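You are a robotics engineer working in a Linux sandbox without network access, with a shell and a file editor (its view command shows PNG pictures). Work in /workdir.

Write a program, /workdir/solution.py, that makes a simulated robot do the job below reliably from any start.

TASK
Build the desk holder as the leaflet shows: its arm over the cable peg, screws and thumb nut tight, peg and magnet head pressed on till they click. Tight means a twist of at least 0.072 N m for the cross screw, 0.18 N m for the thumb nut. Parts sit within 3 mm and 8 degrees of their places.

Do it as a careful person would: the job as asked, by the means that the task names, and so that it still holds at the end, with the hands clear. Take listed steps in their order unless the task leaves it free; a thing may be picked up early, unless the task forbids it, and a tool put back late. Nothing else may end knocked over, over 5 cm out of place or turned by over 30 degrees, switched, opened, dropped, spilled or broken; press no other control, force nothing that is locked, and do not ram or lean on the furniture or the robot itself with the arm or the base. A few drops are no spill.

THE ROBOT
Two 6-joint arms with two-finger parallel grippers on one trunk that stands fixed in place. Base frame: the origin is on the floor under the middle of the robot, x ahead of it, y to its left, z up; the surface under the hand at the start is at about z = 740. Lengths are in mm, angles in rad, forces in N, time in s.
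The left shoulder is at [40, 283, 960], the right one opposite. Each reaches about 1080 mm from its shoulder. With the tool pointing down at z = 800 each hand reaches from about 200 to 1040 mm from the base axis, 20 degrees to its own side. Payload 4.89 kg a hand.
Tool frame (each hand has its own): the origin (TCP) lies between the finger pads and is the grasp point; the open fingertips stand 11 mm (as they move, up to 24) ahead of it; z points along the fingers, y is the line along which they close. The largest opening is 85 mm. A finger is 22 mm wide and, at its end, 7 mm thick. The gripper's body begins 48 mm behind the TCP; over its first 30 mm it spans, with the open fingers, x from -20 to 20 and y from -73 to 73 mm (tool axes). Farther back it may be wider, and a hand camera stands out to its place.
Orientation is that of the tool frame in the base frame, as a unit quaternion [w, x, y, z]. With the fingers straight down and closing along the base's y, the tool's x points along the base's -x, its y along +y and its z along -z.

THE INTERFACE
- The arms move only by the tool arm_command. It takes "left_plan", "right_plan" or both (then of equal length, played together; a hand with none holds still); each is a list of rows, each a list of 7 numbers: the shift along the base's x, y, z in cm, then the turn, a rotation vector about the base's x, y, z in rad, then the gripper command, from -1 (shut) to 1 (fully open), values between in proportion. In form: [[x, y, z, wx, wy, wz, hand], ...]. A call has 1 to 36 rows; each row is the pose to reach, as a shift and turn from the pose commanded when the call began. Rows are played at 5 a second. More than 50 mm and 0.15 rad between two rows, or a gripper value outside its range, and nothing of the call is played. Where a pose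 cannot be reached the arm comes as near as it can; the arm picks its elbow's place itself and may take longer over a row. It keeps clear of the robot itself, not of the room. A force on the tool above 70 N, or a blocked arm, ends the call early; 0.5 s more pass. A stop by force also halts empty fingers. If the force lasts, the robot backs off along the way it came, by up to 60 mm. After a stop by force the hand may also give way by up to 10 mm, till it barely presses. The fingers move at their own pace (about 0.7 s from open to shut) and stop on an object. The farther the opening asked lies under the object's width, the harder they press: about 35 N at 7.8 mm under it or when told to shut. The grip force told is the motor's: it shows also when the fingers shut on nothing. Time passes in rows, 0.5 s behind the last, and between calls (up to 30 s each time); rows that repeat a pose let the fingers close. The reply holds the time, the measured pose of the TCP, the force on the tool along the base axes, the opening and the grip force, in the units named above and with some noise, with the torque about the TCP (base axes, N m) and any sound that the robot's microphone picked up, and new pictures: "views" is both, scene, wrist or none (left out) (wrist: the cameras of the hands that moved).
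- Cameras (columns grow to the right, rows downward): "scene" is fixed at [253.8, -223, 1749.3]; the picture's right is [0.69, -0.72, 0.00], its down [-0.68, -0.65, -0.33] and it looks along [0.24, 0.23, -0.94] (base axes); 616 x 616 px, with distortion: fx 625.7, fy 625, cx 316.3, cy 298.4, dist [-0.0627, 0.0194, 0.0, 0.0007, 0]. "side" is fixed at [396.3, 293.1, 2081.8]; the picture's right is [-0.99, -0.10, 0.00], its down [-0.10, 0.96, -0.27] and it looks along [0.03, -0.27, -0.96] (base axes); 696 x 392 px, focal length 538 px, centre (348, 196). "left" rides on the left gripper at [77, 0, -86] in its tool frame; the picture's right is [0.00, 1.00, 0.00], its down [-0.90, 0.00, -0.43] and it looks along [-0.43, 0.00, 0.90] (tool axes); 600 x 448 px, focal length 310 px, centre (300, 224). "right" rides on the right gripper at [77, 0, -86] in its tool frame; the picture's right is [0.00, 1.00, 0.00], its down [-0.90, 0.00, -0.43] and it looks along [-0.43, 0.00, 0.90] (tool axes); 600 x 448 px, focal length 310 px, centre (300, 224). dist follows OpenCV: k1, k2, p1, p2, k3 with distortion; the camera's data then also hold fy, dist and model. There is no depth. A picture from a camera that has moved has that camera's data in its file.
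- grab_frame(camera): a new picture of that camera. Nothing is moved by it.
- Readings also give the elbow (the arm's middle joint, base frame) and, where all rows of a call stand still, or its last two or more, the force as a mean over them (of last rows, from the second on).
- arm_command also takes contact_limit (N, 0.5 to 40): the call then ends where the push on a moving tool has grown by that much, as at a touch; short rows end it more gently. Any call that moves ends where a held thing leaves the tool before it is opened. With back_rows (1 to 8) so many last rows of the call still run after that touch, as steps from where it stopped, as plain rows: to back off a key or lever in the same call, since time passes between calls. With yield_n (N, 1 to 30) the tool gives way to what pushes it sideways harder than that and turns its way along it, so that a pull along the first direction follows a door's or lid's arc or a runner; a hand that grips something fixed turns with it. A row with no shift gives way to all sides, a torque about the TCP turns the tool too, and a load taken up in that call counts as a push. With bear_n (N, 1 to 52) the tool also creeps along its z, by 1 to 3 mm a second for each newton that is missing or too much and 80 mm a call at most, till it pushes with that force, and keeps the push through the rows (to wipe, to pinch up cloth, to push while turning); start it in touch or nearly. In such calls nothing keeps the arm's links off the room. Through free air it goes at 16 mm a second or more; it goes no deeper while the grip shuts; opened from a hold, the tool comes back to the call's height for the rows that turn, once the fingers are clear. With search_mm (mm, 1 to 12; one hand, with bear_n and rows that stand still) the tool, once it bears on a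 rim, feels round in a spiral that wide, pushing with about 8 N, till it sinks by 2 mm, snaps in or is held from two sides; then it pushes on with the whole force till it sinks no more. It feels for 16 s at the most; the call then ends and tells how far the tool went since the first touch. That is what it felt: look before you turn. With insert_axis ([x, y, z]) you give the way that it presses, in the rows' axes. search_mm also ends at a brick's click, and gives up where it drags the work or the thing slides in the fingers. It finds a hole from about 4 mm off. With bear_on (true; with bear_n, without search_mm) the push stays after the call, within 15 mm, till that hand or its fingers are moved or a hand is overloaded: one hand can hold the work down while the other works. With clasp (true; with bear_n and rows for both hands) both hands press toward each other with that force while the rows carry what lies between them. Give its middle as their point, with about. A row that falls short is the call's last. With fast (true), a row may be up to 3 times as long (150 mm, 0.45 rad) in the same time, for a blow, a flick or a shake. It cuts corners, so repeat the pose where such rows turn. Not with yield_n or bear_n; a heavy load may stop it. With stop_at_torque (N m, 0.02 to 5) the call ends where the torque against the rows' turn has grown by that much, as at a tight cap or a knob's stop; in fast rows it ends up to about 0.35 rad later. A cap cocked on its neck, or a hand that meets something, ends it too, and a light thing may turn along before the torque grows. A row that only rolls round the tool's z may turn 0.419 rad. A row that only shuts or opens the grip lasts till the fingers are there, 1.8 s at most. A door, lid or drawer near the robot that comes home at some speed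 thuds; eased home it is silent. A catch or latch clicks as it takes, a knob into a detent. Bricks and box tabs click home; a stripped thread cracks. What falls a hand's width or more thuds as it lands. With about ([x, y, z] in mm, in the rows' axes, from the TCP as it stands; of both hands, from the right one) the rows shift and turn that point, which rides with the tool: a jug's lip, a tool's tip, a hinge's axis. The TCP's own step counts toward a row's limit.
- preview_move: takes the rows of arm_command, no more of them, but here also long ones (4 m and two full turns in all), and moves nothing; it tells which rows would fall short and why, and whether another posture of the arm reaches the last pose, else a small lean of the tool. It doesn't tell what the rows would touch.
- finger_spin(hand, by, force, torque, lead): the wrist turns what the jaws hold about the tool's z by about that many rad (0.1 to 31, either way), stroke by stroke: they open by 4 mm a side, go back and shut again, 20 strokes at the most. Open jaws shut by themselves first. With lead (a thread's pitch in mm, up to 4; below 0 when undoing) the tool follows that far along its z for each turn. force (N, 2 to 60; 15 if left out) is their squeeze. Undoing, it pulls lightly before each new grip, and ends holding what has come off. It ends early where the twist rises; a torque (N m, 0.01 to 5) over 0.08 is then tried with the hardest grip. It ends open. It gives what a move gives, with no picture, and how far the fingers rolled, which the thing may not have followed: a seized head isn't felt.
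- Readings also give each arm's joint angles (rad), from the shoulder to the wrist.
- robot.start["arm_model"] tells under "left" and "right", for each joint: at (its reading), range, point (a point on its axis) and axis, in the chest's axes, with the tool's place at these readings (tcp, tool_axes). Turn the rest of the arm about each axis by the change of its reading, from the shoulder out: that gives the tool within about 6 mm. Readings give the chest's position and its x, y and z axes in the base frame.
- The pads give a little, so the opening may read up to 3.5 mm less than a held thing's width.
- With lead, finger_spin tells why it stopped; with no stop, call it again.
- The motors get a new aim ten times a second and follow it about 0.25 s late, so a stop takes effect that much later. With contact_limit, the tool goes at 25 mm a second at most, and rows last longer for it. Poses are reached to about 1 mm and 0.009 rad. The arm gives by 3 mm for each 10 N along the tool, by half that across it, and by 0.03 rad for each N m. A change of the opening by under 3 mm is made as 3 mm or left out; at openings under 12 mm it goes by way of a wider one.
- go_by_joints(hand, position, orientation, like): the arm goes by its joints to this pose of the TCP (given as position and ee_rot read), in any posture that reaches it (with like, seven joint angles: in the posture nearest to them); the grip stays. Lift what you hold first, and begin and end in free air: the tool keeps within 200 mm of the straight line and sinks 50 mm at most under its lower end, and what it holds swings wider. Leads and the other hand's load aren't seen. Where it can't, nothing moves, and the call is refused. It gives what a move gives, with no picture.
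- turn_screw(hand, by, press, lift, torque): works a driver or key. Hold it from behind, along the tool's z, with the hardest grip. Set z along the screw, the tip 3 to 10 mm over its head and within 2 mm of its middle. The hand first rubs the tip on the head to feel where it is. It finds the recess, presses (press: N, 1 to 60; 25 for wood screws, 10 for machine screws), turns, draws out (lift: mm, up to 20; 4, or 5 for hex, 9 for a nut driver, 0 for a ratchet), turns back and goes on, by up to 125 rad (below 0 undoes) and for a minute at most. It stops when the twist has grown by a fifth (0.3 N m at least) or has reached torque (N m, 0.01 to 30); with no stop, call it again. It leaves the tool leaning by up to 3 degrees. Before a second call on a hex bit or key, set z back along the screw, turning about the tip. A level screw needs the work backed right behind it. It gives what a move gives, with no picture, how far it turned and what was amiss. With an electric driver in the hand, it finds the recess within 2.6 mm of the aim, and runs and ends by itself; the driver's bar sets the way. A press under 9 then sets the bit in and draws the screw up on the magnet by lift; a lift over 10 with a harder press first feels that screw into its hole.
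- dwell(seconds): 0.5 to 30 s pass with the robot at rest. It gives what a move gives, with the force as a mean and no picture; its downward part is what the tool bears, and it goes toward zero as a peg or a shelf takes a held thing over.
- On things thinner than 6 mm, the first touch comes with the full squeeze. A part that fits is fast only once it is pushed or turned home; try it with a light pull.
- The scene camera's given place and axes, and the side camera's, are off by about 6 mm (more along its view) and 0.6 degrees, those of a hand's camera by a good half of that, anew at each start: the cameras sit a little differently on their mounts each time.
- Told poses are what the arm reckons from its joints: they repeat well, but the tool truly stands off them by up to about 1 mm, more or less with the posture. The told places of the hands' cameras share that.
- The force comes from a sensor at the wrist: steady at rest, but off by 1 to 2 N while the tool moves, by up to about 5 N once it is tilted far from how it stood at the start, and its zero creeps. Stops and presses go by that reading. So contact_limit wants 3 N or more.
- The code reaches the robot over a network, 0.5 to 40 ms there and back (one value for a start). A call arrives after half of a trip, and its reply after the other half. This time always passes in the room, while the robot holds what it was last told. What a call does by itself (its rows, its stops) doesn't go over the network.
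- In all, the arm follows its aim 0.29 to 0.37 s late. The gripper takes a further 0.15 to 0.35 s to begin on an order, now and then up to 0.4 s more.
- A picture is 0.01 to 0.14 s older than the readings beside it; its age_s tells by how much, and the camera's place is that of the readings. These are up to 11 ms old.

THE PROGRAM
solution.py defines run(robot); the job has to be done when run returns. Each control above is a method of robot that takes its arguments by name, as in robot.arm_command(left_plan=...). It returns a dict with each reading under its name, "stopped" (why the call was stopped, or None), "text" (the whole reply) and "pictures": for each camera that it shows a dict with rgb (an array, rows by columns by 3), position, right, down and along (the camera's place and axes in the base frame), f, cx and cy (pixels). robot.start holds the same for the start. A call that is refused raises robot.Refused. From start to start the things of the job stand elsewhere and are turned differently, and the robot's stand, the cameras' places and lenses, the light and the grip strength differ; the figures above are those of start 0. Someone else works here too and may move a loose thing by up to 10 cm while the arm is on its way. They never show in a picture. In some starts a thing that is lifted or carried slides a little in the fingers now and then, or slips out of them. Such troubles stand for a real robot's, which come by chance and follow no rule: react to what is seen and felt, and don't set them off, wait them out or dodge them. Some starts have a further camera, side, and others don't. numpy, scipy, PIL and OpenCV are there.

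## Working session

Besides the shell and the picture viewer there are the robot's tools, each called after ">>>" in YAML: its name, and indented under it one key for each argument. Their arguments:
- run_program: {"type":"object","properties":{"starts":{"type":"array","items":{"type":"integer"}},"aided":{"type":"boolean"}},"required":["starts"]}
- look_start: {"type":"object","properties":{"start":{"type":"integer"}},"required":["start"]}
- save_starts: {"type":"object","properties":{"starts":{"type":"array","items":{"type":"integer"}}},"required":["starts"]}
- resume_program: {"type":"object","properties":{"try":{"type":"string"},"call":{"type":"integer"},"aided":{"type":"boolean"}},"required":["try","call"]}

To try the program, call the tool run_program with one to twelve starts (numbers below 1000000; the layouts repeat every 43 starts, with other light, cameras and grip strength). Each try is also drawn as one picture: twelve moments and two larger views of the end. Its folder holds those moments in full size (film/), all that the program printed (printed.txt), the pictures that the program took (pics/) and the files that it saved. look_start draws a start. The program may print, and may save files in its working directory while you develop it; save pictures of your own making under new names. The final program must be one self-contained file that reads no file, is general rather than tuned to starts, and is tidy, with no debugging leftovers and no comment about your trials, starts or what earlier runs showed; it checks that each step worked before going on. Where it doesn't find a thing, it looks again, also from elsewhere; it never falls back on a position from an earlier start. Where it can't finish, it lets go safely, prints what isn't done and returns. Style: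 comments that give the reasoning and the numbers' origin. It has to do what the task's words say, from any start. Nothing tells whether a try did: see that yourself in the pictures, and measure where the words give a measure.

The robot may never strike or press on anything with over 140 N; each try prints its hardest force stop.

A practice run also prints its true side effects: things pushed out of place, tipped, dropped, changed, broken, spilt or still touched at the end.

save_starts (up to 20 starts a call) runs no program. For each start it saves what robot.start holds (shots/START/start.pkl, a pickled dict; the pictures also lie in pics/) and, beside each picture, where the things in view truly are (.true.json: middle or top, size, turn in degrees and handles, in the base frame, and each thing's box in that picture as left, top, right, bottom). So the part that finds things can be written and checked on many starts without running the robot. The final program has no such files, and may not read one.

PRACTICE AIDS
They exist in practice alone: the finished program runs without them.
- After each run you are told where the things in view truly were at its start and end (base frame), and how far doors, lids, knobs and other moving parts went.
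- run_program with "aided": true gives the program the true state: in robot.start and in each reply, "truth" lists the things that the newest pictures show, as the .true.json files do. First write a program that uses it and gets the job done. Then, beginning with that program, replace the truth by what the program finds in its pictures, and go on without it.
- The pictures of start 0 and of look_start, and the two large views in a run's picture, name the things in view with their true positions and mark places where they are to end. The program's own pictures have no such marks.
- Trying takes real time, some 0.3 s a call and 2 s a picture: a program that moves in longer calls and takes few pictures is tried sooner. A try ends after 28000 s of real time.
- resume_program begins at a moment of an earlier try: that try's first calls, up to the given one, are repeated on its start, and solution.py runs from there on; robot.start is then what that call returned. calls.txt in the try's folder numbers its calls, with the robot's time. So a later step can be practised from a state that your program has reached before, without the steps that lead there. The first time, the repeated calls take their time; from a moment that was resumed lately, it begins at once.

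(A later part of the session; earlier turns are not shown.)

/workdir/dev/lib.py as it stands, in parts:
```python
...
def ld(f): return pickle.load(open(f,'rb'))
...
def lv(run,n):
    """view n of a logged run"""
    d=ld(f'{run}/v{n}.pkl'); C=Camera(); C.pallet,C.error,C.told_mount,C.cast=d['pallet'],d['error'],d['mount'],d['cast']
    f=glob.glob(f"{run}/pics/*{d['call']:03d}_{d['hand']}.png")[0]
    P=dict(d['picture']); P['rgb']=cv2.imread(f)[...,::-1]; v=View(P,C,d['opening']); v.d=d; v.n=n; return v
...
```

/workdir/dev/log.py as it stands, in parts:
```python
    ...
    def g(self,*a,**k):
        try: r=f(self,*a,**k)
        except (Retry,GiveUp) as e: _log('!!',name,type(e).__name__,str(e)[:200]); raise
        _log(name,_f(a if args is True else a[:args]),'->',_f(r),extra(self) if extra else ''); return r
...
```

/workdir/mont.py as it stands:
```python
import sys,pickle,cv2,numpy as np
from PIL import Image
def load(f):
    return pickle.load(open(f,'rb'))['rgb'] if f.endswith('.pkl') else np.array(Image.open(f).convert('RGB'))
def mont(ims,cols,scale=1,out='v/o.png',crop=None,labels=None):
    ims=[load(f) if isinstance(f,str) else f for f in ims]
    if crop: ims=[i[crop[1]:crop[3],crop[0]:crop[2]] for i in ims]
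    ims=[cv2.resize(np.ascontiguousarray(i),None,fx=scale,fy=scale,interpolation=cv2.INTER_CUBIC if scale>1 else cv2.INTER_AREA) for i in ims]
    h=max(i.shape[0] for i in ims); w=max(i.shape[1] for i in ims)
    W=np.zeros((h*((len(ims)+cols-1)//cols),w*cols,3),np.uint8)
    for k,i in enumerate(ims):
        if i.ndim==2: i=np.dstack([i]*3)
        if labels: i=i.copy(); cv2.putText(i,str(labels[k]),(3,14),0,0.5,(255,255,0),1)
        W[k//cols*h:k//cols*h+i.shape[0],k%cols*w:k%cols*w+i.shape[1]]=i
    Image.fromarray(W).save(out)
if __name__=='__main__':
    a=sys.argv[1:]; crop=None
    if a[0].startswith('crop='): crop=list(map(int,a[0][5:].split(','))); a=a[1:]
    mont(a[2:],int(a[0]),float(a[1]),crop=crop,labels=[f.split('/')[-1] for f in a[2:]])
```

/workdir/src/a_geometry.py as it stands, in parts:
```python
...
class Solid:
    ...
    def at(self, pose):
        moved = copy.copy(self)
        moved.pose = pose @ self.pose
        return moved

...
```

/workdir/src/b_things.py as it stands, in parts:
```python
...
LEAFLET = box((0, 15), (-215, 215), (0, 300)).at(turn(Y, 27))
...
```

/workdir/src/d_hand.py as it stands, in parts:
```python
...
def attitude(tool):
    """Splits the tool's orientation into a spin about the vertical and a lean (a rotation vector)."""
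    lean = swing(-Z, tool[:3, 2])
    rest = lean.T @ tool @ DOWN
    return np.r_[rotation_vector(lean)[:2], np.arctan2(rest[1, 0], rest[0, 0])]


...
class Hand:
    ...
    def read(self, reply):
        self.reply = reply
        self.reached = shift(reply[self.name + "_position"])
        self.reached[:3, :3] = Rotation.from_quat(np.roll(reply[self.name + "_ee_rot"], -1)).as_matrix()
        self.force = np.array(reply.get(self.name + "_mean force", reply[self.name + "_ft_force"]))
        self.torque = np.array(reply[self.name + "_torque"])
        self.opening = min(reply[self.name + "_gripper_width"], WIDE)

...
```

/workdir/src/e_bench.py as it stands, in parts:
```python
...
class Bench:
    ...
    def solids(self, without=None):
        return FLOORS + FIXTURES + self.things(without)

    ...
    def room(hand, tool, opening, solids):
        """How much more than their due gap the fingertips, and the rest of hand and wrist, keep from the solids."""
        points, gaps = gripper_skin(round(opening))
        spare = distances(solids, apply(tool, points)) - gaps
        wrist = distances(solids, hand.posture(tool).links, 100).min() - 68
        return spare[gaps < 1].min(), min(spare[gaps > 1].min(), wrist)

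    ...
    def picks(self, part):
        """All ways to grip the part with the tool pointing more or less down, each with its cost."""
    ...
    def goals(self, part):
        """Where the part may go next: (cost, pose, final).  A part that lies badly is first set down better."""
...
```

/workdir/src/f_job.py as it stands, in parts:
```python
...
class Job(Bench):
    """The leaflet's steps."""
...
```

```bash
cd /workdir && cat src/f_job.py; cat build.sh dev/log.py dev/lib.py dev/ed.py
```

```text
# ---------------------------------------------------------------- the job

# The task asks for 0.072 and 0.18 N m.  These are well above that and above the sensor's noise of 0.015 N m.
SCREW_TORQUE, NUT_TORQUE = 0.15, 0.3


class Job(Bench):
    """The leaflet's steps."""

    def __init__(self, robot):
        self.peg = Part("cable peg", PEG, shift(-28, 0, 2), entry=7, lean=60, loose=2)
        self.column = Part("column", COLUMN, shift(25, 0, 9), entry=3, lean=20)
        self.screws = [Part("screw", SCREW, shift(25, y, 4), entry=10, lean=60, home=shift(-20, tube, 12), loose=5)
                       for y, tube in ((29, 120), (-29, 170))]
        self.driver = Part("screwdriver", DRIVER, shift(25, 29, 22), entry=0, lean=0, home=shift(19.5, 255, 0))
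        self.cover = Part("foot cover", COVER, shift(25, 0, 9), entry=126, lean=35)
        self.arm = Part("arm", ARM, shift(25, 0, 114), entry=21, lean=25, home=shift(100.5, -130, 8))
        self.washer = Part("washer", WASHER, shift(25, 0, 124), entry=11, lean=25, home=shift(-40, -130, 8))
        self.nut = Part("thumb nut", NUT, shift(25, 0, 128), entry=7, lean=0, loose=6)
        self.head = Part("magnet head", HEAD, shift(-28, 0, 131), entry=9, lean=20, loose=6)
        super().__init__(robot, [self.peg, self.column, *self.screws, self.driver, self.cover, self.arm, self.washer,
                                 self.nut, self.head])

    def steps(self):
        return [("finding the parts", self.get_ready),
                ("pressing in the cable peg", lambda: self.press_on(self.peg)),
                ("setting the column in its pocket", lambda: self.set_on(self.column)),
                ("setting the first screw in", lambda: self.set_on(self.screws[0])),
                ("setting the second screw in", lambda: self.set_on(self.screws[1])),
                ("tightening the first screw", lambda: self.tighten(self.screws[0])),
                ("tightening the second screw", lambda: self.tighten(self.screws[1])),
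                ("putting the screwdriver back", self.put_driver_back),
                ("sliding the foot cover on", lambda: self.set_on(self.cover)),
                ("setting the arm on", lambda: self.set_on(self.arm)),
                ("setting the washer on", lambda: self.set_on(self.washer)),
                ("screwing the thumb nut tight", self.screw_nut_on),
                ("pressing on the magnet head", lambda: self.press_on(self.head))]

    def attempt(self, name, step):
        for _ in range(7):
            try:
                return step()
            except Retry as reason:
                print(f"Starting over with {name}: {reason}")
                self.let_go()
        raise GiveUp("it failed each time")

    # ------------------------------------------------------------ taking and leaving parts

    def fetch(self, part):
        """Takes the part in a grip that suits its seat, setting it down in between if need be."""
        for _ in range(4):
            found = self.locate(part)
            plan = self.plan(part)
            self.pick(part, plan, found.share)
            if plan.final:
                return plan
            self.set_down(plan.goal)
        raise Retry(f"the {part.name} would not stand upright")

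    def pick(self, part, plan, share):
        """Checks from just above that the part is still there, then grips and lifts it."""
        hand, shape = plan.hand, part.shape
        tool = plan.pose @ plan.hold
        hover = apply(plan.pose, shape.skin)[:, 2].max() - apply(tool, gripper_skin(round(plan.opening))[0])[:, 2].min()
        hover = max(hover, 6) + 14
        hand.jaw = plan.opening
        self.travel(raised(tool, hover))
        play = 0.15 if shape in (SCREW, DRIVER) and plan.pose[2, 2] > 0.99 else 1.5
        found = fit(shape, plan.pose, [self.look()], self.solids(part), (play, play, 0, 0, 0, 0.02 * bool(shape.symmetry)))
        if found.share < 0.5 * share:
            raise Retry(f"the {part.name} is no longer where it was")
        part.pose, tool = found.pose, found.pose @ plan.hold
        if stop := hand.move(raised(tool, 10), contact_limit=6) or hand.home_in(tool, 10 * Z, contact_limit=6):
            raise Retry(stop)
        hand.set_jaw(0)
        self.grip, self.release_opening = plan.grip, plan.opening
        if not -3.5 < hand.opening - plan.grip.width < 2.5:
            hand.set_jaw(plan.opening)
            raise Retry(f"the fingers missed the {part.name}")
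        # The pads centre the part between them; along them it keeps whatever the hand was off by.
        self.load, self.held = part, shift((inv(hand.tool) @ tool)[:3, 3] * (1, 0, 1)) @ inv(plan.hold)
        part.fitted = False
        if stop := hand.move(raised(tool, 85 if shape is DRIVER else 25), step=6):
            raise Retry(stop)

    def check_hold(self, view):
        """Measures how the part sits in the fingers; it may have slid or swivelled on the way."""
        shape = self.load.shape
        guess = view.tool @ self.held
        pads = view.tool @ shift(apply(self.held, self.grip.point))
        twist = 0.02 * bool(shape.symmetry)
        steady = fit(shape, guess, [view], (), (0.3, 0.15, 0.1, 0.003, 0.005, twist), 3, pads)
        found = steady
        for slide, swivel in itertools.product((-4, 0, 4, 8), (0, -6, 6, -14, 14)):
            moved = raised(pads @ turn(Y, swivel) @ inv(pads) @ guess, -slide)
            other = fit(shape, moved, [view], (), (1, 0.15, 3, 0.003, 0.06, twist), 5, pads)
            if other.share > steady.share + 0.15 and other.merit > found.merit:
                found = other
        self.held = inv(view.tool) @ found.pose
        return found

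    def hover(self, goal, height):
        """Brings the held part over the goal and looks at both.  Returns the view."""
        for _ in range(3):
            self.travel(raised(goal, height) @ inv(self.held))
            if self.hand.opening < self.grip.width - 5:
                raise Retry(f"the {self.load.name} slipped out")
            before, view = self.held, self.look()
            self.check_hold(view)
            if norm((self.held - before)[:3, 3]) < 4:
                break
            tool = goal @ inv(self.held)
            if min(self.room(self.hand, tool, self.release_opening, self.solids())) < -1:
                raise Retry(f"the {self.load.name} has shifted too far in the fingers")
        return view

    def lower(self, goal, past=1.5):
        """Lowers the held part till it touches.  Returns how far above the goal it then is."""
        hand = self.hand
        aim = inv(hand.camera.pallet) @ hand.aim
        height = self.height_over(goal) + past
        if hand.move(raised(aim, -height), step=1.2 if height < 30 else 2.5, contact_limit=4):
            self.check_load()
            hand.press(4, rows=5)
        return self.height_over(goal)

    def height_over(self, goal):
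        return (self.hand.tool @ self.held - goal)[2, 3]

    def check_load(self):
        if self.hand.opening < self.grip.width - 5:
            raise Retry(f"the {self.load.name} slipped out")

    def release(self):
        """Opens the fingers and lifts them clear of the part."""
        hand, part = self.hand, self.load
        part.pose, self.load = hand.tool @ self.held, None
        hand.set_jaw(self.release_opening)
        hand.move(raised(hand.tool, part.shape.size[2] - self.grip.point[2] + self.grip.past + 12), step=8)

    def set_down(self, goal):
        self.hover(goal, 18)
        self.hand.move(raised(goal, 5) @ inv(self.held), contact_limit=4)
        self.lower(goal, past=6)
        self.release()

    def let_go(self):
        """After a failure: sets down what is still held, or notes that it is lost."""
        hand, part = self.hand, self.load
        if part is None:
            return
        hand.stay(4)
        pose = hand.tool @ self.held
        if hand.opening > 2:
            level = shift(*-apply(pose, part.shape.middle)[:2], -apply(pose, part.shape.skin)[:, 2].min()) @ pose
            try:
                hand.move(raised(hand.tool, part.entry + 10), contact_limit=10)
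                return self.set_down(shift(self.free_places(part, 1)[0]) @ level)
            except Retry:
                hand.move(raised(hand.tool, -300), contact_limit=4)
                return self.release()
        part.leads = [part.pose] if norm((pose - part.pose)[:2, 3]) < 10 else []
        part.pose = self.load = None

    # ------------------------------------------------------------ fitting parts

    def track_base(self, views):
        """Measures where the base is in its nest, as the arm reckons it here, and moves the fitted parts with it."""
        solids = self.things() + (self.load.shape.at(views[0].tool @ self.held) if self.load else [])
        found = fit(BASE, self.base, views, solids, (0.7, 0.7, 0, 0, 0, 0.01))
        if found.share > 0.3:
            for part in self.parts:
                if part.fitted:
                    part.pose = found.pose @ inv(self.base) @ part.pose
            self.base = found.pose
        return found

    def bring_over(self, part, spin):
        """Brings the held part to 2 mm over the spot where it goes in.  Returns the pose that it is to take."""
        self.track_base([self.hover(self.base @ part.seat @ spin, part.entry + 14)])
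        seat = self.base @ part.seat @ spin
        self.hand.home_in(raised(seat, part.entry + 2) @ inv(self.held), 12 * Z, contact_limit=4)
        return raised(seat, part.loose)

    def slip_on(self, part, plan):
        """Lowers the part in or onto its place, feeling around wherever it lands on a rim."""
        spin = turn(Z, np.degrees(rotation_vector(inv(self.base) @ plan.goal)[2]))
        for _ in range(4):
            goal = self.bring_over(part, spin)
            height = self.lower(goal, past=-0.5 if part.shape is SCREW else 1.5)
            while height > 1.7:
                self.hand.press(9, rows=3, search_mm=4)
                self.check_load()
                before, height = height, self.lower(goal)
                if height > before - 1:
                    break
            if height <= 1.7:
                return
        raise Retry(f"the {part.name} would not go in")

    def confirm(self, part, height=0.0):
        """Checks in two pictures that the part sits at its place, or this far above it."""
        shape = part.shape
        views = self.views_of(apply(part.pose, shape.middle))
        self.track_base(views)
        seat = raised(self.base @ part.seat, height)
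        solids = self.solids(part)
        found = max((fit(shape, raised(seat, up), views, solids, (2, 2, 3, 0.03, 0.03, 0.05)) for up in (0, 4)),
                    key=lambda found: found.merit)
        off = inv(seat) @ found.pose
        # Stricter than the task's 3 mm and 8 degrees, to allow for the error of measuring.
        if found.share < 0.3 or norm(apply(off, shape.middle) - shape.middle) > 2.2 or degrees_between(off[:3, 2], Z) > 6:
            raise Retry(f"the {part.name} does not sit right")
        part.pose, part.fitted = seat, True
        return found

    def set_on(self, part):
        self.slip_on(part, self.fetch(part))
        self.release()
        self.confirm(part, 4 if part.shape is SCREW else 0)

    def press_on(self, part):
        """Sets the part on and presses it till it clicks: in the grip, or else with the shut fingertips."""
        self.slip_on(part, self.fetch(part))
        clicked = degrees_between(self.hand.tool[:3, 2], -Z) < 15 and self.click((20, 32))
        self.release()
        if not clicked:
            top = apply(self.base @ part.seat, (0, 0, part.shape.size[2] + part.loose + finger_reach(0)))
            tool = from_attitude(top, attitude(self.hand.tool) * (0, 0, 1))
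            self.travel(raised(tool, 25))
            self.hand.set_jaw(0)
            self.hand.move(raised(tool, -part.loose - 2), step=3, contact_limit=4)
            self.click((25, 52))
            self.hand.move(raised(tool, 25))
        self.confirm(part)

    def click(self, forces):
        for force in forces:
            self.hand.press(force, rows=8)
            if self.hand.reply.get("heard"):
                self.hand.press(force, rows=4)
                return True
        return False

    def tighten(self, screw):
        driver = self.driver
        driver.seat = raised(screw.seat, SCREW.size[2] + 4)
        if self.load is not driver:
            self.fetch(driver)
        hand = self.hand
        for _ in range(8):
            self.hover(self.base @ driver.seat, 14)
            hand.home_in(raised(self.base @ driver.seat, 5) @ inv(self.held), 8 * Z)
            told = hand.skill("turn_screw", by=60, press=10, lift=4, torque=SCREW_TORQUE)
            self.check_load()
            if "twist" in told:
                screw.pose = self.base @ screw.seat
                hand.move(raised(hand.tool, 20), step=2, contact_limit=6)
                return
        raise Retry("the screw would not get tight")

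    def put_driver_back(self):
        driver = self.driver
        self.hover(driver.home, 85)
        self.hand.home_in(raised(driver.home, 73) @ inv(self.held), 12 * Z, contact_limit=4)
        self.lower(driver.home)
        self.release()

    def screw_nut_on(self):
        nut = self.nut
        self.slip_on(nut, self.fetch(nut))
        for _ in range(6):
            if "twist" in self.hand.skill("finger_spin", by=20, force=15, torque=NUT_TORQUE, lead=1):
                break
        self.release()
        self.confirm(nut)


def run(robot):
    job = Job(robot)
    steps = job.steps()
    try:
        while steps:
            job.attempt(*steps[0])
            steps.pop(0)
        print("The desk holder is built.")
    except GiveUp as reason:
        print(f"Stopped at {steps[0][0]}: {reason}.  Not done: {', '.join(name for name, _ in steps)}.")
        job.let_go()
    job.park()
#!/bin/sh
# ./build.sh  -> with logging ; ./build.sh final -> clean
cd /workdir
if [ "$1" = final ]; then cat src/*.py > solution.py; else cat src/*.py dev/log.py $1 > solution.py; fi
python3 -c "import runpy; runpy.run_path('solution.py')" ; rm -f log.txt; wc -l solution.py


# ======== dev logging ========
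import pickle as _pk, time as _time, traceback as _tb
_LOG=open('log.txt','w'); _S={'t':0,'truth':{},'n':0}
np.set_printoptions(suppress=True,precision=2,linewidth=200)
def _log(*a): print('%5.0f'%_S['t'],*a,file=_LOG,flush=True)
def _show(T,sh=None):
    if T is None: return 'None'
    p=T[:3,3] if sh is None else apply(T,sh.middle)
    return '(%.1f %.1f %.1f t%.1f y%.1f)'%(*p,degrees_between(T[:3,2],Z),np.degrees(np.arctan2(T[1,0],T[0,0])))
def _att(T):
    a=np.degrees(attitude(T)); return '[%.0f %.0f %.0f lean %.0f %.0f spin %.0f]'%(*T[:3,3],*a)
def _f(x):
    if isinstance(x,Fit): return 'fit%s s%.2f m%d'%(_show(x.pose),x.share,x.merit)
    if isinstance(x,Plan): return 'plan %s pick%s put%s open%d grip%s/%s final=%d'%(x.hand.name,_att(x.pose@x.hold),_att(x.goal@x.hold),x.opening,x.grip.point,x.grip.past,x.final)
    if isinstance(x,Part): return x.name
    if isinstance(x,View): return 'v%d'%x.n
    if isinstance(x,np.ndarray) and x.shape==(4,4): return _show(x)
    if isinstance(x,(list,tuple)): return '['+' '.join(map(_f,x))+']'
    if isinstance(x,float): return '%.2f'%x
    return '' if callable(x) else str(x)
def _wrap(cls,name,args=True,extra=None):
    f=getattr(cls,name)
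    def g(self,*a,**k):
        try: r=f(self,*a,**k)
        except (Retry,GiveUp) as e: _log('!!',name,type(e).__name__,str(e)[:200]); raise
        _log(name,_f(a if args is True else a[:args]),'->',_f(r),extra(self) if extra else ''); return r
    setattr(cls,name,g)
class _Spy:
    def __init__(s,r): s.r=r; s.start=r.start; s.Refused=r.Refused; s.k=0
    def __getattr__(s,n):
        def f(**k):
            r=getattr(s.r,n)(**k); s.k+=1; _S['k']=s.k; _S['t']=r.get('t',_S['t']); _S['last']=r.get('truth')
            ex=[l[:330] for l in r['text'].split('\n') if not l.startswith(('left_','right_','chest','t:','every row')) and 'joints allow' not in l]
            if n=='preview_move' and ex: _log('   preview',ex[0][:130])
            elif n!='grab_frame' and n!='preview_move' and (ex or 'bear_n' in k or n!='arm_command'):
                h=k.get('hand') or ('left' if 'left_plan' in k else 'right')
                _log('   #%d'%s.k,n[:9],{a:b for a,b in k.items() if 'plan' not in a},'p',r[h+'_position'],'F',r[h+'_ft_force'],'T',r[h+'_torque'][2],'w',r[h+'_gripper_width'],[e[:60] if 'contact_limit' in k and 'touch' in e else e for e in ex])
            return r
        return f
_take=Camera.take
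def _take2(self,picture,tool,opening):
    v=_take(self,picture,tool,opening); _S['n']+=1; v.n=_S['n']
    _pk.dump(dict(picture={**picture,'rgb':None},call=_S['k'],hand=_S['job'].hand.name,opening=opening,pallet=self.pallet,error=self.error,mount=self.told_mount,cast=self.cast,truth=_S['last'],poses=[p.pose for p in _S['job'].parts],base=_S['job'].base,held=_S['job'].held,leaflet=(_S['job'].leaflet.pose,_S['job'].leaflet.half)),open('v%d.pkl'%v.n,'wb'))
    return v
Camera.take=_take2
_init=Job.__init__
def _init2(self,r): _S['job']=self; _init(self,r)
Job.__init__=_init2
_hi=Hand.home_in
def _hi2(self,target,*a,**k):
    r=_hi(self,target,*a,**k); _log('   home_in err',(self.tool-target)[:3,3],rotation_vector(self.tool@inv(target))*1e3); return r
Hand.home_in=_hi2
_ch=Job.check_hold
def _ch2(self,view,*a,**k):
    b=self.held; r=_ch(self,view,*a,**k); _log('check_hold',_f(view),'d',(self.held-b)[:3,3],np.degrees(rotation_vector(self.held@inv(b))),_f(r)); return r
Job.check_hold=_ch2
_at=Job.attempt
def _at2(self,name,*a):
    _log('=====',name,'#%d'%_S.get('k',0),'cpu %.0f'%_time.process_time()); return _at(self,name,*a)
Job.attempt=_at2
_wrap(Bench,'calibrate',extra=lambda s:(s.hand.name,len(s.hand.camera.sightings),s.hand.camera.pallet[:3,3],s.hand.camera.unknowns[:3]))
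_wrap(Bench,'survey',extra=lambda s:_show(s.leaflet.pose))
for _n,_a in (('candidates',True),('inspect',True),('plan',1),('views_of',0)): _wrap(Bench,_n,_a)
_wrap(Job,'pick',1,lambda s:'v%d %s w%.1f'%(_S['n'],_show(s.load.pose),s.hand.opening))
for _n,_a in (('track_base',True),('lower',0),('confirm',True),('let_go',0),('set_down',True)): _wrap(Job,_n,_a)
_run=run
def run(robot):
    try: _run(_Spy(robot))
    except Exception: _log(_tb.format_exc()); print(_tb.format_exc()[-700:])
    _log('end cpu %.0f'%_time.process_time())
import sys,glob,pickle,time; sys.path[:0]=['/workdir','/workdir/dev']
exec(''.join(open(f).read() for f in sorted(glob.glob('/workdir/src/*.py'))))
from mont import mont
np.set_printoptions(suppress=True,precision=2,linewidth=200)
def ld(f): return pickle.load(open(f,'rb'))
def tool_of(P):
    T=shift(P['tp']); T[:3,:3]=P['tR']; return T
def take(C,f):
    P=ld(f); v=C.take(P,tool_of(P),P['width']); v.P=P; return v
def over(view,items,c=None,half=60,scale=4,g=.7):
    """crop about c with outlines of (shape,pose) items"""
    c=view.project(apply(items[0][1],items[0][0].middle) if c is None else c)
    M=np.array([[scale,0,(half-c[0])*scale],[0,scale,(half-c[1])*scale]])
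    im=cv2.warpAffine((255*(view.rgb/255)**g).astype(np.uint8),M,(int(2*half*scale),)*2,flags=cv2.INTER_CUBIC)
    for sh,T in items:
        for p in view.outline(sh,T)[1]: cv2.circle(im,tuple(np.rint((M@[*p,1])*8).astype(int).tolist()),7,(255,255,0),-1,cv2.LINE_AA,3)
    return im
def show(T,sh=None):
    p=T[:3,3] if sh is None else apply(T,sh.middle)
    return '(%.1f %.1f %.1f t%.0f y%.0f)'%(*p,degrees_between(T[:3,2],Z),np.degrees(np.arctan2(T[1,0],T[0,0])))
def cams11():
    O=np.array([485,70,752.]); CC={}
    for h in('right','left'):
        C=CC[h]=Camera(); C.pallet=C.first_guess=shift(O)
        for f in sorted(glob.glob(f'runs/004_start11/cal_{h}_*.pkl')): C.learn(take(C,f))
    def get(f):
        P=ld(f); e=P['tR'].T@(P['position']-P['tp']); return take(CC['left' if e[1]>.4 else 'right'],f)
    return get
def lv(run,n):
    """view n of a logged run"""
    d=ld(f'{run}/v{n}.pkl'); C=Camera(); C.pallet,C.error,C.told_mount,C.cast=d['pallet'],d['error'],d['mount'],d['cast']
    f=glob.glob(f"{run}/pics/*{d['call']:03d}_{d['hand']}.png")[0]
    P=dict(d['picture']); P['rgb']=cv2.imread(f)[...,::-1]; v=View(P,C,d['opening']); v.d=d; v.n=n; return v
SH=[PEG,COLUMN,SCREW,SCREW,DRIVER,COVER,ARM,WASHER,NUT,HEAD]
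def world(v,without=()):
    L=copy.copy(LEAFLET); L.pose,L.half=v.d['leaflet']
    return FLOORS+FIXTURES+ROOM+[L]+[s for i,(sh,T) in enumerate(zip(SH,v.d['poses'])) if T is not None and i not in without for s in sh.at(T)]
def sub(f,a,b):
    s=open(f).read(); assert s.count(a)==1,(a,s.count(a)); open(f,'w').write(s.replace(a,b))
def span(f,a,b,new):
    s=open(f).read(); assert s.count(a)==1,(a,s.count(a)); i=s.index(a); j=s.index(b,i+1) if b else len(s); open(f,'w').write(s[:i]+new+s[j:])
G,T,V,H,B,J=['/workdir/src/'+n+'.py' for n in ('a_geometry','b_things','c_vision','d_hand','e_bench','f_job')]
```

```bash
cd /workdir; ls runs; cut -c1-200 runs/014_start4/log.txt | tail -60
```

```text
003_start3
004_start11
005_start11
006_start11
007_start11
008_start11
009_start11
010_start11
011_start11
012_start10
012_start18
012_start22
012_start25
012_start35
012_start4
012_start7
012_start9
013_start10
013_start18
013_start22
013_start25
013_start35
013_start4
013_start7
013_start9
014_start4
  226 lower [] -> 4.60 
  234    #138 arm_comma {'bear_n': 9, 'search_mm': 4} p [546.3, -29.7, 791.8] F [-0.1, 0.7, 0.5] T 0.02 w 19.5 ['the right tool went since the first touch: [-0.5, 1.3, -1.2]', 'stopped in row 3 (right
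  235    #139 arm_comma {'contact_limit': 4} p [546.3, -29.7, 791.8] F [0.3, 0.1, 0.1] T 0.01 w 19.5 ["stopped in row 4 (right hand): the force on the tool changed by as much as was asked; the command
  236    #140 arm_comma {'bear_n': 4} p [546.3, -29.7, 791.8] F [-0.8, -1.0, 4.9] T 0.01 w 19.5 []
  236 lower [] -> 2.30 
  242    #141 arm_comma {'bear_n': 9, 'search_mm': 4} p [546.2, -29.0, 791.0] F [1.1, -0.6, 0.3] T 0.02 w 19.5 ['the right tool went since the first touch: [-0.4, 0.5, -0.6]', 'stopped in row 3 (right
  244    #142 arm_comma {'contact_limit': 4} p [546.2, -29.0, 791.0] F [0.2, -0.3, 0.9] T 0.02 w 19.5 ["stopped in row 4 (right hand): the force on the tool changed by as much as was asked; the comman
  245    #143 arm_comma {'bear_n': 4} p [546.2, -29.0, 791.0] F [-0.4, -0.7, 5.3] T 0.02 w 19.5 []
  245 lower [] -> 1.51 
  248    #144 arm_comma {'bear_n': 20} p [546.0, -29.1, 787.5] F [-4.8, -4.1, 19.5] T 0.02 w 19.5 ['heard: snap']
  249    #145 arm_comma {'bear_n': 20} p [546.0, -29.1, 787.5] F [-4.9, -4.2, 19.6] T 0.0 w 19.5 []
  262 views_of [] -> [v28 v29] 
  262 track_base [[v28 v29]] -> fit(40.0 0.1 0.0 t0.0 y0.0) s0.77 m954 
  262 confirm [cable peg] -> fit(11.8 0.5 2.5 t1.7 y0.0) s0.58 m283 
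  262 ===== setting the column in its pocket #154 cpu 24
  267 views_of [] -> [v30 v31] 
  267 inspect [column] -> fit(133.3 94.2 0.0 t0.0 y3.1) s0.71 m809 
  267 plan [column] -> plan right pick[133 94 101 lean 0 0 spin 63] put[65 0 110 lean 0 0 spin 60] open32 grip(0, 0, 92)/16 final=1 
  278    home_in err [ 0.45  0.28 -0.26] [8.67 1.24 0.82]
  282 pick [column] -> None v32 (133.5 94.5 0.0 t0.0 y3.1) w17.7
  284 check_hold v33 d [ 0.69 -0.26  0.02] [0.1  0.32 0.39] fit(64.2 -0.1 25.2 t0.3 y-0.3) s0.65 m367
  284 track_base [[v33]] -> fit(39.5 0.5 0.0 t0.0 y0.0) s0.93 m541 
  286    home_in err [ 0.49  0.18 -0.19] [ 4.95 -1.1   5.41]
  288    #173 arm_comma {'contact_limit': 4} p [600.1, -29.6, 863.1] F [0.3, 0.1, 0.1] T 0.01 w 17.7 ["stopped in row 6 (right hand): the force on the tool changed by as much as was asked; the command
  290    #174 arm_comma {'bear_n': 4} p [600.1, -29.3, 861.3] F [0.5, -1.8, 5.0] T -0.01 w 17.7 []
  290 lower [] -> -0.39 
  302 views_of [] -> [v34 v35] 
  302 track_base [[v34 v35]] -> fit(39.4 0.3 0.0 t0.0 y-0.0) s0.68 m653 
  302 confirm [column 0] -> fit(64.7 0.5 8.9 t0.0 y0.2) s0.69 m877 
  302 ===== setting the first screw in #183 cpu 28
  308 views_of [] -> [v36 v37] 
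  308 inspect [screw] -> fit(-19.8 120.1 12.0 t0.0 y0.0) s0.55 m81 
  308 !! plan Retry there is no room to grip the screw
  308 let_go [] -> None 
  343 views_of [] -> [v38 v39] 
  343 inspect [screw] -> fit(-19.9 120.1 12.0 t0.0 y-0.0) s0.59 m92 
  343 !! plan Retry there is no room to grip the screw
  343 let_go [] -> None 
  378 views_of [] -> [v40 v41] 
  378 inspect [screw] -> fit(-19.9 120.1 12.0 t0.0 y0.0) s0.57 m86 
  378 !! plan Retry there is no room to grip the screw
  378 let_go [] -> None 
  413 views_of [] -> [v42 v43] 
  413 inspect [screw] -> fit(-19.9 119.9 12.0 t0.0 y-0.0) s0.52 m73 
  413 !! plan Retry there is no room to grip the screw
  413 let_go [] -> None 
  448 views_of [] -> [v44 v45] 
  448 inspect [screw] -> fit(-19.9 120.1 12.0 t0.0 y0.0) s0.55 m80 
  448 !! plan Retry there is no room to grip the screw
  448 let_go [] -> None 
  484 views_of [] -> [v46 v47] 
  484 inspect [screw] -> fit(-19.9 120.1 12.0 t0.0 y-0.0) s0.60 m93 
  484 !! plan Retry there is no room to grip the screw
  484 let_go [] -> None 
  519 views_of [] -> [v48 v49] 
  519 inspect [screw] -> fit(-19.9 120.2 12.0 t0.0 y0.0) s0.59 m91 
  519 !! plan Retry there is no room to grip the screw
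  519 let_go [] -> None 
  519 let_go [] -> None 
  554 end cpu 287
```

```bash
cd /workdir && cut -c1-260 runs/014_start4/log.txt | head -70; ls runs/014_start4 | head -20; ls runs/014_start4/pics | head
```

```text
    0 ===== finding the parts #0 cpu 0
   19 calibrate [] -> None ('right', 33, array([534.88, -30.08, 752.28]), array([ 0.81, -5.54, -5.86]))
   29 candidates [column [v6 v7 v8 v9] [[142.  90.   4.] [163.  45.  -8.] [148. 141.   4.] [ -26. -390.   -8.]]] -> [fit(133.3 94.0 0.0 t0.0 y3.1) s0.71 m660] 
   29 candidates [foot cover [v6 v7 v8 v9] [[-164.  -27.   -2.] [-155.  -72.   10.] [-143.  -45.   10.] [-176.  -54.   -2.]]] -> [fit(-157.9 -48.2 0.0 t0.0 y13.7) s0.77 m353] 
   29 candidates [magnet head [v6 v7 v8 v9] [[ -65. -306.   10.] [-161.   54.   -2.] [ -53. -342.   -2.] [-101. -318.   -2.]]] -> [fit(-67.6 -300.0 0.0 t0.0 y0.0) s0.63 m210 fit(-91.2 -327.2 18.8 t106.6 y-119.8) s0.28 m9 fit(-67.4 -320.4 12.2 t72.8 y-60.0) s0.
   29 candidates [cable peg [v6 v7 v8 v9] [[  97. -249.   10.] [ 22. 342.  -2.] [ 58. 336.  -2.] [ 112. -261.   10.]]] -> [fit(65.6 330.0 13.2 t146.7 y-120.2) s0.61 m18 fit(95.1 -247.9 25.5 t158.4 y160.1) s0.59 m108 fit(96.8 -248.5 30.9 t178.7 y-180.0) s0.57 m
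   29 candidates [thumb nut [v6 v7 v8 v9] [[-155.   54.   10.] [-161.   72.   -2.] [ 154. -297.   10.] [ 157. -261.   10.]]] -> [fit(-155.0 55.0 0.0 t0.0 y19.6) s0.69 m112] 
   29 survey [] -> None (298.8 -36.0 118.2 t27.0 y0.0)
   29 ===== pressing in the cable peg #28 cpu 13
   61 calibrate [] -> None ('left', 24, array([535.17, -29.59, 751.76]), array([ 2.04, -0.68,  4.07]))
   64 views_of [] -> [v10 v15] 
   64 inspect [cable peg] -> None 
   78 views_of [] -> [v16 v17] 
   78 inspect [cable peg] -> fit(95.9 -248.5 0.0 t0.0 y-0.0) s0.60 m267 
   78 plan [cable peg] -> plan right pick[96 -248 33 lean 0 0 spin -30] put[12 0 37 lean 0 0 spin -30] open34 grip(0, 0, 15)/7 final=1 
   87    home_in err [ 0.18 -0.22  0.57] [ 0.57 -0.17 -1.26]
   90 pick [cable peg] -> None v18 (96.1 -248.7 0.0 t0.0 y-30.0) w19.5
   95 check_hold v19 d [-0.39 -0.15 -0.01] [-0.05 -0.01 -0.  ] fit(12.4 0.4 23.2 t0.0 y-30.1) s0.44 m91
   95 track_base [[v19]] -> fit(40.4 0.1 0.0 t0.0 y-0.0) s0.83 m490 
   97    home_in err [0.14 0.07 0.94] [-0.6  -0.2  -1.47]
   99    #67 arm_comma {'contact_limit': 4} p [547.3, -30.1, 794.2] F [-0.3, -0.5, 0.8] T 0.02 w 19.5 ["stopped in row 4 (right hand): the force on the tool changed by as much as was asked; the commanded pose now lies on the row's line, as far along as the too
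  100    #68 arm_comma {'bear_n': 4} p [547.3, -30.0, 793.7] F [-1.0, -0.9, 3.6] T 0.01 w 19.5 []
  100 lower [] -> 4.54 
  106    #69 arm_comma {'bear_n': 9, 'search_mm': 4} p [546.7, -31.2, 792.4] F [-0.1, 0.2, 0.7] T 0.0 w 19.5 ['the right tool went since the first touch: [-0.7, -1.2, -0.7]', 'stopped in row 3 (right hand): it sank and bears again, or is held from two sides; t
  108    #70 arm_comma {'contact_limit': 4} p [546.7, -31.1, 792.4] F [0.1, 0.2, 0.6] T 0.0 w 19.5 ["stopped in row 3 (right hand): the force on the tool changed by as much as was asked; the commanded pose now lies on the row's line, as far along as the tool g
  109    #71 arm_comma {'bear_n': 4} p [546.7, -31.1, 792.4] F [-0.3, -0.3, 3.2] T 0.0 w 19.5 []
  109 lower [] -> 3.24 
  115    #72 arm_comma {'bear_n': 9, 'search_mm': 4} p [546.4, -31.4, 791.6] F [0.5, 0.3, 0.8] T 0.02 w 19.5 ['the right tool went since the first touch: [-0.3, -0.3, -0.8]', 'stopped in row 3 (right hand): it sank and bears again, or is held from two sides; t
  116    #73 arm_comma {'contact_limit': 4} p [546.4, -31.4, 791.6] F [0.5, 0.1, 0.5] T 0.02 w 19.5 ["stopped in row 4 (right hand): the force on the tool changed by as much as was asked; the commanded pose now lies on the row's line, as far along as the tool 
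  118    #74 arm_comma {'bear_n': 4} p [546.4, -31.4, 791.6] F [-0.1, -0.2, 3.1] T 0.02 w 19.5 []
  118 lower [] -> 2.45 
  120 check_hold v20 d [-0.06 -0.02  0.01] [-0.05 -0.01 -0.  ] fit(12.4 -0.3 21.8 t0.0 y-30.0) s0.47 m104
  120 track_base [[v20]] -> fit(40.5 -0.2 0.0 t0.0 y0.2) s0.84 m494 
  122    home_in err [-0.08 -0.08 -0.27] [ 0.1  -0.8   5.36]
  124    #79 arm_comma {'contact_limit': 4} p [547.1, -30.4, 793.1] F [0.5, 0.0, 0.8] T 0.01 w 19.5 ["stopped in row 6 (right hand): the force on the tool changed by as much as was asked; the commanded pose now lies on the row's line, as far along as the tool 
  126    #80 arm_comma {'bear_n': 4} p [547.1, -30.4, 793.1] F [0.0, -0.4, 3.0] T 0.02 w 19.5 []
  126 lower [] -> 3.93 
  131    #81 arm_comma {'bear_n': 9, 'search_mm': 4} p [546.5, -31.1, 792.4] F [0.9, 0.0, 1.5] T 0.0 w 19.5 ['the right tool went since the first touch: [-0.6, -0.6, -0.6]', 'stopped in row 3 (right hand): it sank and bears again, or is held from two sides; th
  132    #82 arm_comma {'contact_limit': 4} p [546.5, -31.1, 792.4] F [0.7, -0.4, 1.2] T 0.0 w 19.5 ["stopped in row 3 (right hand): the force on the tool changed by as much as was asked; the commanded pose now lies on the row's line, as far along as the tool 
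  134    #83 arm_comma {'bear_n': 4} p [546.5, -31.1, 792.4] F [0.2, -0.7, 3.9] T 0.0 w 19.5 []
  134 lower [] -> 3.24 
  135 check_hold v21 d [-0.07 -0.03 -0.  ] [-0.05  0.   -0.  ] fit(12.0 -0.6 21.5 t0.3 y-29.6) s0.45 m94
  135 track_base [[v21]] -> fit(40.4 -0.3 0.0 t0.0 y0.2) s0.84 m492 
  138    home_in err [-0.33 -0.55  0.23] [0.49 5.09 3.68]
  140    #88 arm_comma {'contact_limit': 4} p [547.3, -30.5, 793.3] F [0.2, 0.9, -0.2] T 0.02 w 19.5 ["stopped in row 6 (right hand): the force on the tool changed by as much as was asked; the commanded pose now lies on the row's line, as far along as the tool
  141    #89 arm_comma {'bear_n': 4} p [547.3, -30.5, 793.4] F [-1.1, 0.2, 4.6] T 0.01 w 19.5 []
  141 lower [] -> 4.23 
  147    #90 arm_comma {'bear_n': 9, 'search_mm': 4} p [546.7, -31.2, 792.3] F [0.0, 0.1, 1.3] T 0.0 w 19.5 ['the right tool went since the first touch: [-0.5, -0.6, -1.0]', 'stopped in row 3 (right hand): it sank and bears again, or is held from two sides; th
  148    #91 arm_comma {'contact_limit': 4} p [546.7, -31.2, 792.3] F [0.4, 0.0, 0.6] T 0.0 w 19.5 ["stopped in row 3 (right hand): the force on the tool changed by as much as was asked; the commanded pose now lies on the row's line, as far along as the tool g
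  150    #92 arm_comma {'bear_n': 4} p [546.7, -31.2, 792.3] F [-0.1, -0.3, 3.3] T 0.0 w 19.5 []
  150 lower [] -> 3.13 
  156    #93 arm_comma {'bear_n': 9, 'search_mm': 4} p [546.5, -31.9, 791.7] F [1.6, 0.9, 0.9] T 0.02 w 19.5 ['the right tool went since the first touch: [-0.3, -0.7, -0.6]', 'stopped in row 3 (right hand): it sank and bears again, or is held from two sides; t
  157    #94 arm_comma {'contact_limit': 4} p [546.5, -31.8, 791.7] F [0.8, 0.3, 0.9] T 0.03 w 19.5 ["stopped in row 4 (right hand): the force on the tool changed by as much as was asked; the commanded pose now lies on the row's line, as far along as the tool 
  159    #95 arm_comma {'bear_n': 4} p [546.6, -31.8, 791.7] F [-0.1, -0.4, 5.5] T 0.02 w 19.5 []
  159 lower [] -> 2.55 
  160 check_hold v22 d [ 0.02 -0.    0.01] [-0.04  0.   -0.  ] fit(12.2 -0.8 21.4 t0.3 y-29.9) s0.46 m97
  160 track_base [[v22]] -> fit(40.2 -0.2 0.0 t0.0 y0.1) s0.83 m488 
  163    home_in err [ 0.18 -0.49  0.03] [ 1.   -3.53 -2.13]
  164    #100 arm_comma {'contact_limit': 4} p [547.3, -30.5, 793.8] F [-0.2, -0.5, 0.1] T 0.01 w 19.5 ["stopped in row 4 (right hand): the force on the tool changed by as much as was asked; the commanded pose now lies on the row's line, as far along as the to
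  166    #101 arm_comma {'bear_n': 4} p [547.3, -30.4, 793.4] F [-0.5, -0.8, 2.7] T 0.02 w 19.5 []
  166 lower [] -> 4.23 
  173    #102 arm_comma {'bear_n': 9, 'search_mm': 4} p [546.8, -31.0, 792.1] F [-0.1, -0.4, 0.3] T 0.0 w 19.5 ['the right tool went since the first touch: [-0.4, -0.6, -0.9]', 'stopped in row 3 (right hand): it sank and bears again, or is held from two sides;
  174    #103 arm_comma {'contact_limit': 4} p [546.8, -31.0, 792.1] F [-0.2, -0.3, 0.4] T 0.01 w 19.5 ["stopped in row 3 (right hand): the force on the tool changed by as much as was asked; the commanded pose now lies on the row's line, as far along as the to
  176    #104 arm_comma {'bear_n': 4} p [546.8, -31.0, 792.1] F [-0.7, -0.8, 2.8] T 0.01 w 19.5 []
  176 lower [] -> 2.93 
  182    #105 arm_comma {'bear_n': 9, 'search_mm': 4} p [546.3, -31.5, 791.6] F [1.7, 0.8, 0.6] T 0.01 w 19.5 ['the right tool went since the first touch: [-0.4, -0.6, -0.5]', 'stopped in row 3 (right hand): it sank and bears again, or is held from two sides; 
  183    #106 arm_comma {'contact_limit': 4} p [546.3, -31.4, 791.6] F [0.7, 0.4, 0.5] T 0.0 w 19.5 ["stopped in row 4 (right hand): the force on the tool changed by as much as was asked; the commanded pose now lies on the row's line, as far along as the tool 
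  185    #107 arm_comma {'bear_n': 4} p [546.4, -31.4, 791.6] F [0.3, -0.2, 2.8] T 0.0 w 19.5 []
  185 lower [] -> 2.44 
  190 check_hold v23 d [ 0.08 -0.03  0.03] [-0.03 -0.01 -0.  ] fit(-79.8 10.1 16.4 t2.2 y-29.8) s0.44 m88
calls.txt
film
film.png
log.txt
pics
printed.txt
solution.py
v1.pkl
v10.pkl
v11.pkl
v12.pkl
v13.pkl
v14.pkl
v15.pkl
v16.pkl
v17.pkl
v18.pkl
v19.pkl
v2.pkl
v20.pkl
000_left.json
000_left.png
000_right.json
000_right.png
000_scene.json
000_scene.png
000_side.json
000_side.png
005_right.json
005_right.png
```

View /workdir/start0/pics/000_scene.png

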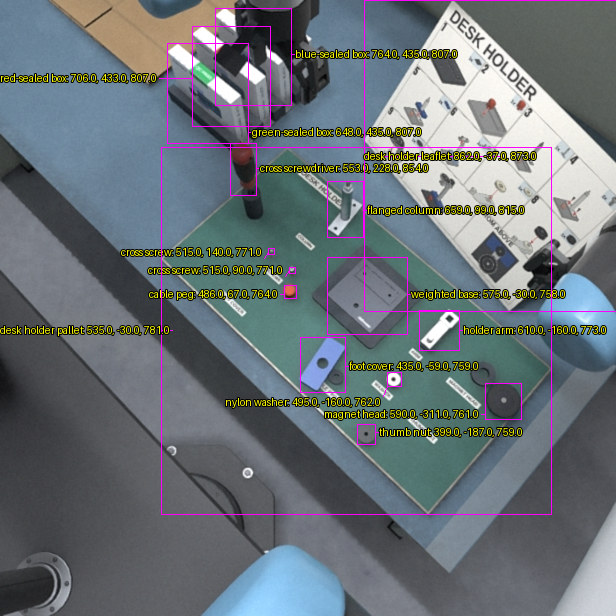

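```bash
cd /workdir && cat >> dev/lib.py <<'E'
class Stub:
    class Refused(Exception): pass
    def __init__(s): s.start=ld(sorted(glob.glob('/workdir/shots/*/start.pkl'))[0])
    def preview_move(s,**k): return {'text':'ok'}
def job_at(run,n):
    v=lv(run,n); j=Job(Stub())
    for h in j.hands: h.camera=v.camera; h.camera.sightings=[1]
    j.park=lambda:None
    for p,T in zip(j.parts,v.d['poses']): p.pose=T
    j.base=v.d['base']; L=copy.copy(LEAFLET); L.pose,L.half=v.d['leaflet']; j.leaflet=L
    j.hand=[h for h in j.hands if h.name==v.d['hand']][0]
    j.hand.reached=j.hand.aim=v.camera.pallet@v.tool
    return j,v
E
cat > /tmp/t.py <<'E'
exec(open('dev/lib.py').read())
j,v=job_at('runs/014_start4',37)
p=j.screws[0]; others=j.solids(p)
from collections import Counter
n=0
for cost,pl in sorted(j.picks(p),key=lambda x:x[0])[:3000:1]:
    if pl.hand.name!='right' or pl.opening<20: continue
    tool=pl.pose@pl.hold
    if abs(attitude(tool)[2])>0.01: continue
    r=j.room(pl.hand,tool,pl.opening,others), j.room(pl.hand,tool,pl.grip.width,others), j.room(pl.hand,tool,pl.opening,p.shape.at(pl.pose))
    best=max((min(j.room(pl.hand,g@pl.hold,pl.opening,others)),i,j.room(pl.hand,g@pl.hold,pl.opening,others)) for i,(e,g,f) in enumerate(j.goals(p)) if f)
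    print('%.0f'%cost,np.degrees(attitude(tool)),pl.grip.past,np.array(r).ravel(),best[1],np.array(best[2]))
E
python3 /tmp/t.py
```

```text
Traceback (most recent call last):
  File "/tmp/t.py", line 2, in <module>
    j,v=job_at('runs/014_start4',37)
        ~~~~~~^^^^^^^^^^^^^^^^^^^^^^
  File "<string>", line 43, in job_at
  File "<string>", line 32, in lv
IndexError: list index out of range
```

```bash
cd /workdir && ls runs/014_start4/pics | grep png | tr '\n' ' '; python3 -c "
import pickle
print([pickle.load(open(f'runs/014_start4/v{i}.pkl','rb'))['call'] for i in range(1,20)])"; head -20 runs/014_start4/calls.txt | cut -c1-150
```

```text
000_left.png 000_right.png 000_scene.png 000_side.png 005_right.png 009_right.png 012_right.png 015_right.png 019_right.png 023_right.png 026_right.png 029_right.png 033_right.png 037_right.png 043_left.png 047_left.png 050_left.png 053_left.png 056_left.png 060_left.png 065_right.png 069_right.png 078_right.png 093_right.png 104_right.png 119_right.png 136_right.png 146_right.png 150_right.png 153_right.png 161_right.png 181_right.png 185_right.png 188_right.png 191_right.png 194_right.png 202_right.png 213_right.png 216_right.png 219_right.png 223_right.png 227_right.png 230_right.png 234_right.png 237_right.png 241_right.png 244_right.png 248_right.png 251_right.png 255_right.png 258_right.png 262_right.png 265_right.png [4, 7, 10, 13, 16, 19, 22, 25, 28, 31, 36, 39, 42, 45, 47, 50, 54, 57, 64]
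1 4.1 s arm_command
2 5.5 s arm_command
3 7.8 s arm_command
4 7.8 s grab_frame
5 8.3 s preview_move
6 11.4 s arm_command
7 11.4 s grab_frame
8 11.5 s preview_move
9 14.3 s arm_command
10 14.4 s grab_frame
11 14.5 s preview_move
12 16.3 s arm_command
13 16.4 s grab_frame
14 16.4 s preview_move
15 19.1 s arm_command
16 19.1 s grab_frame
17 19.3 s preview_move
18 22.1 s arm_command
19 22.2 s grab_frame
20 22.3 s preview_move
```

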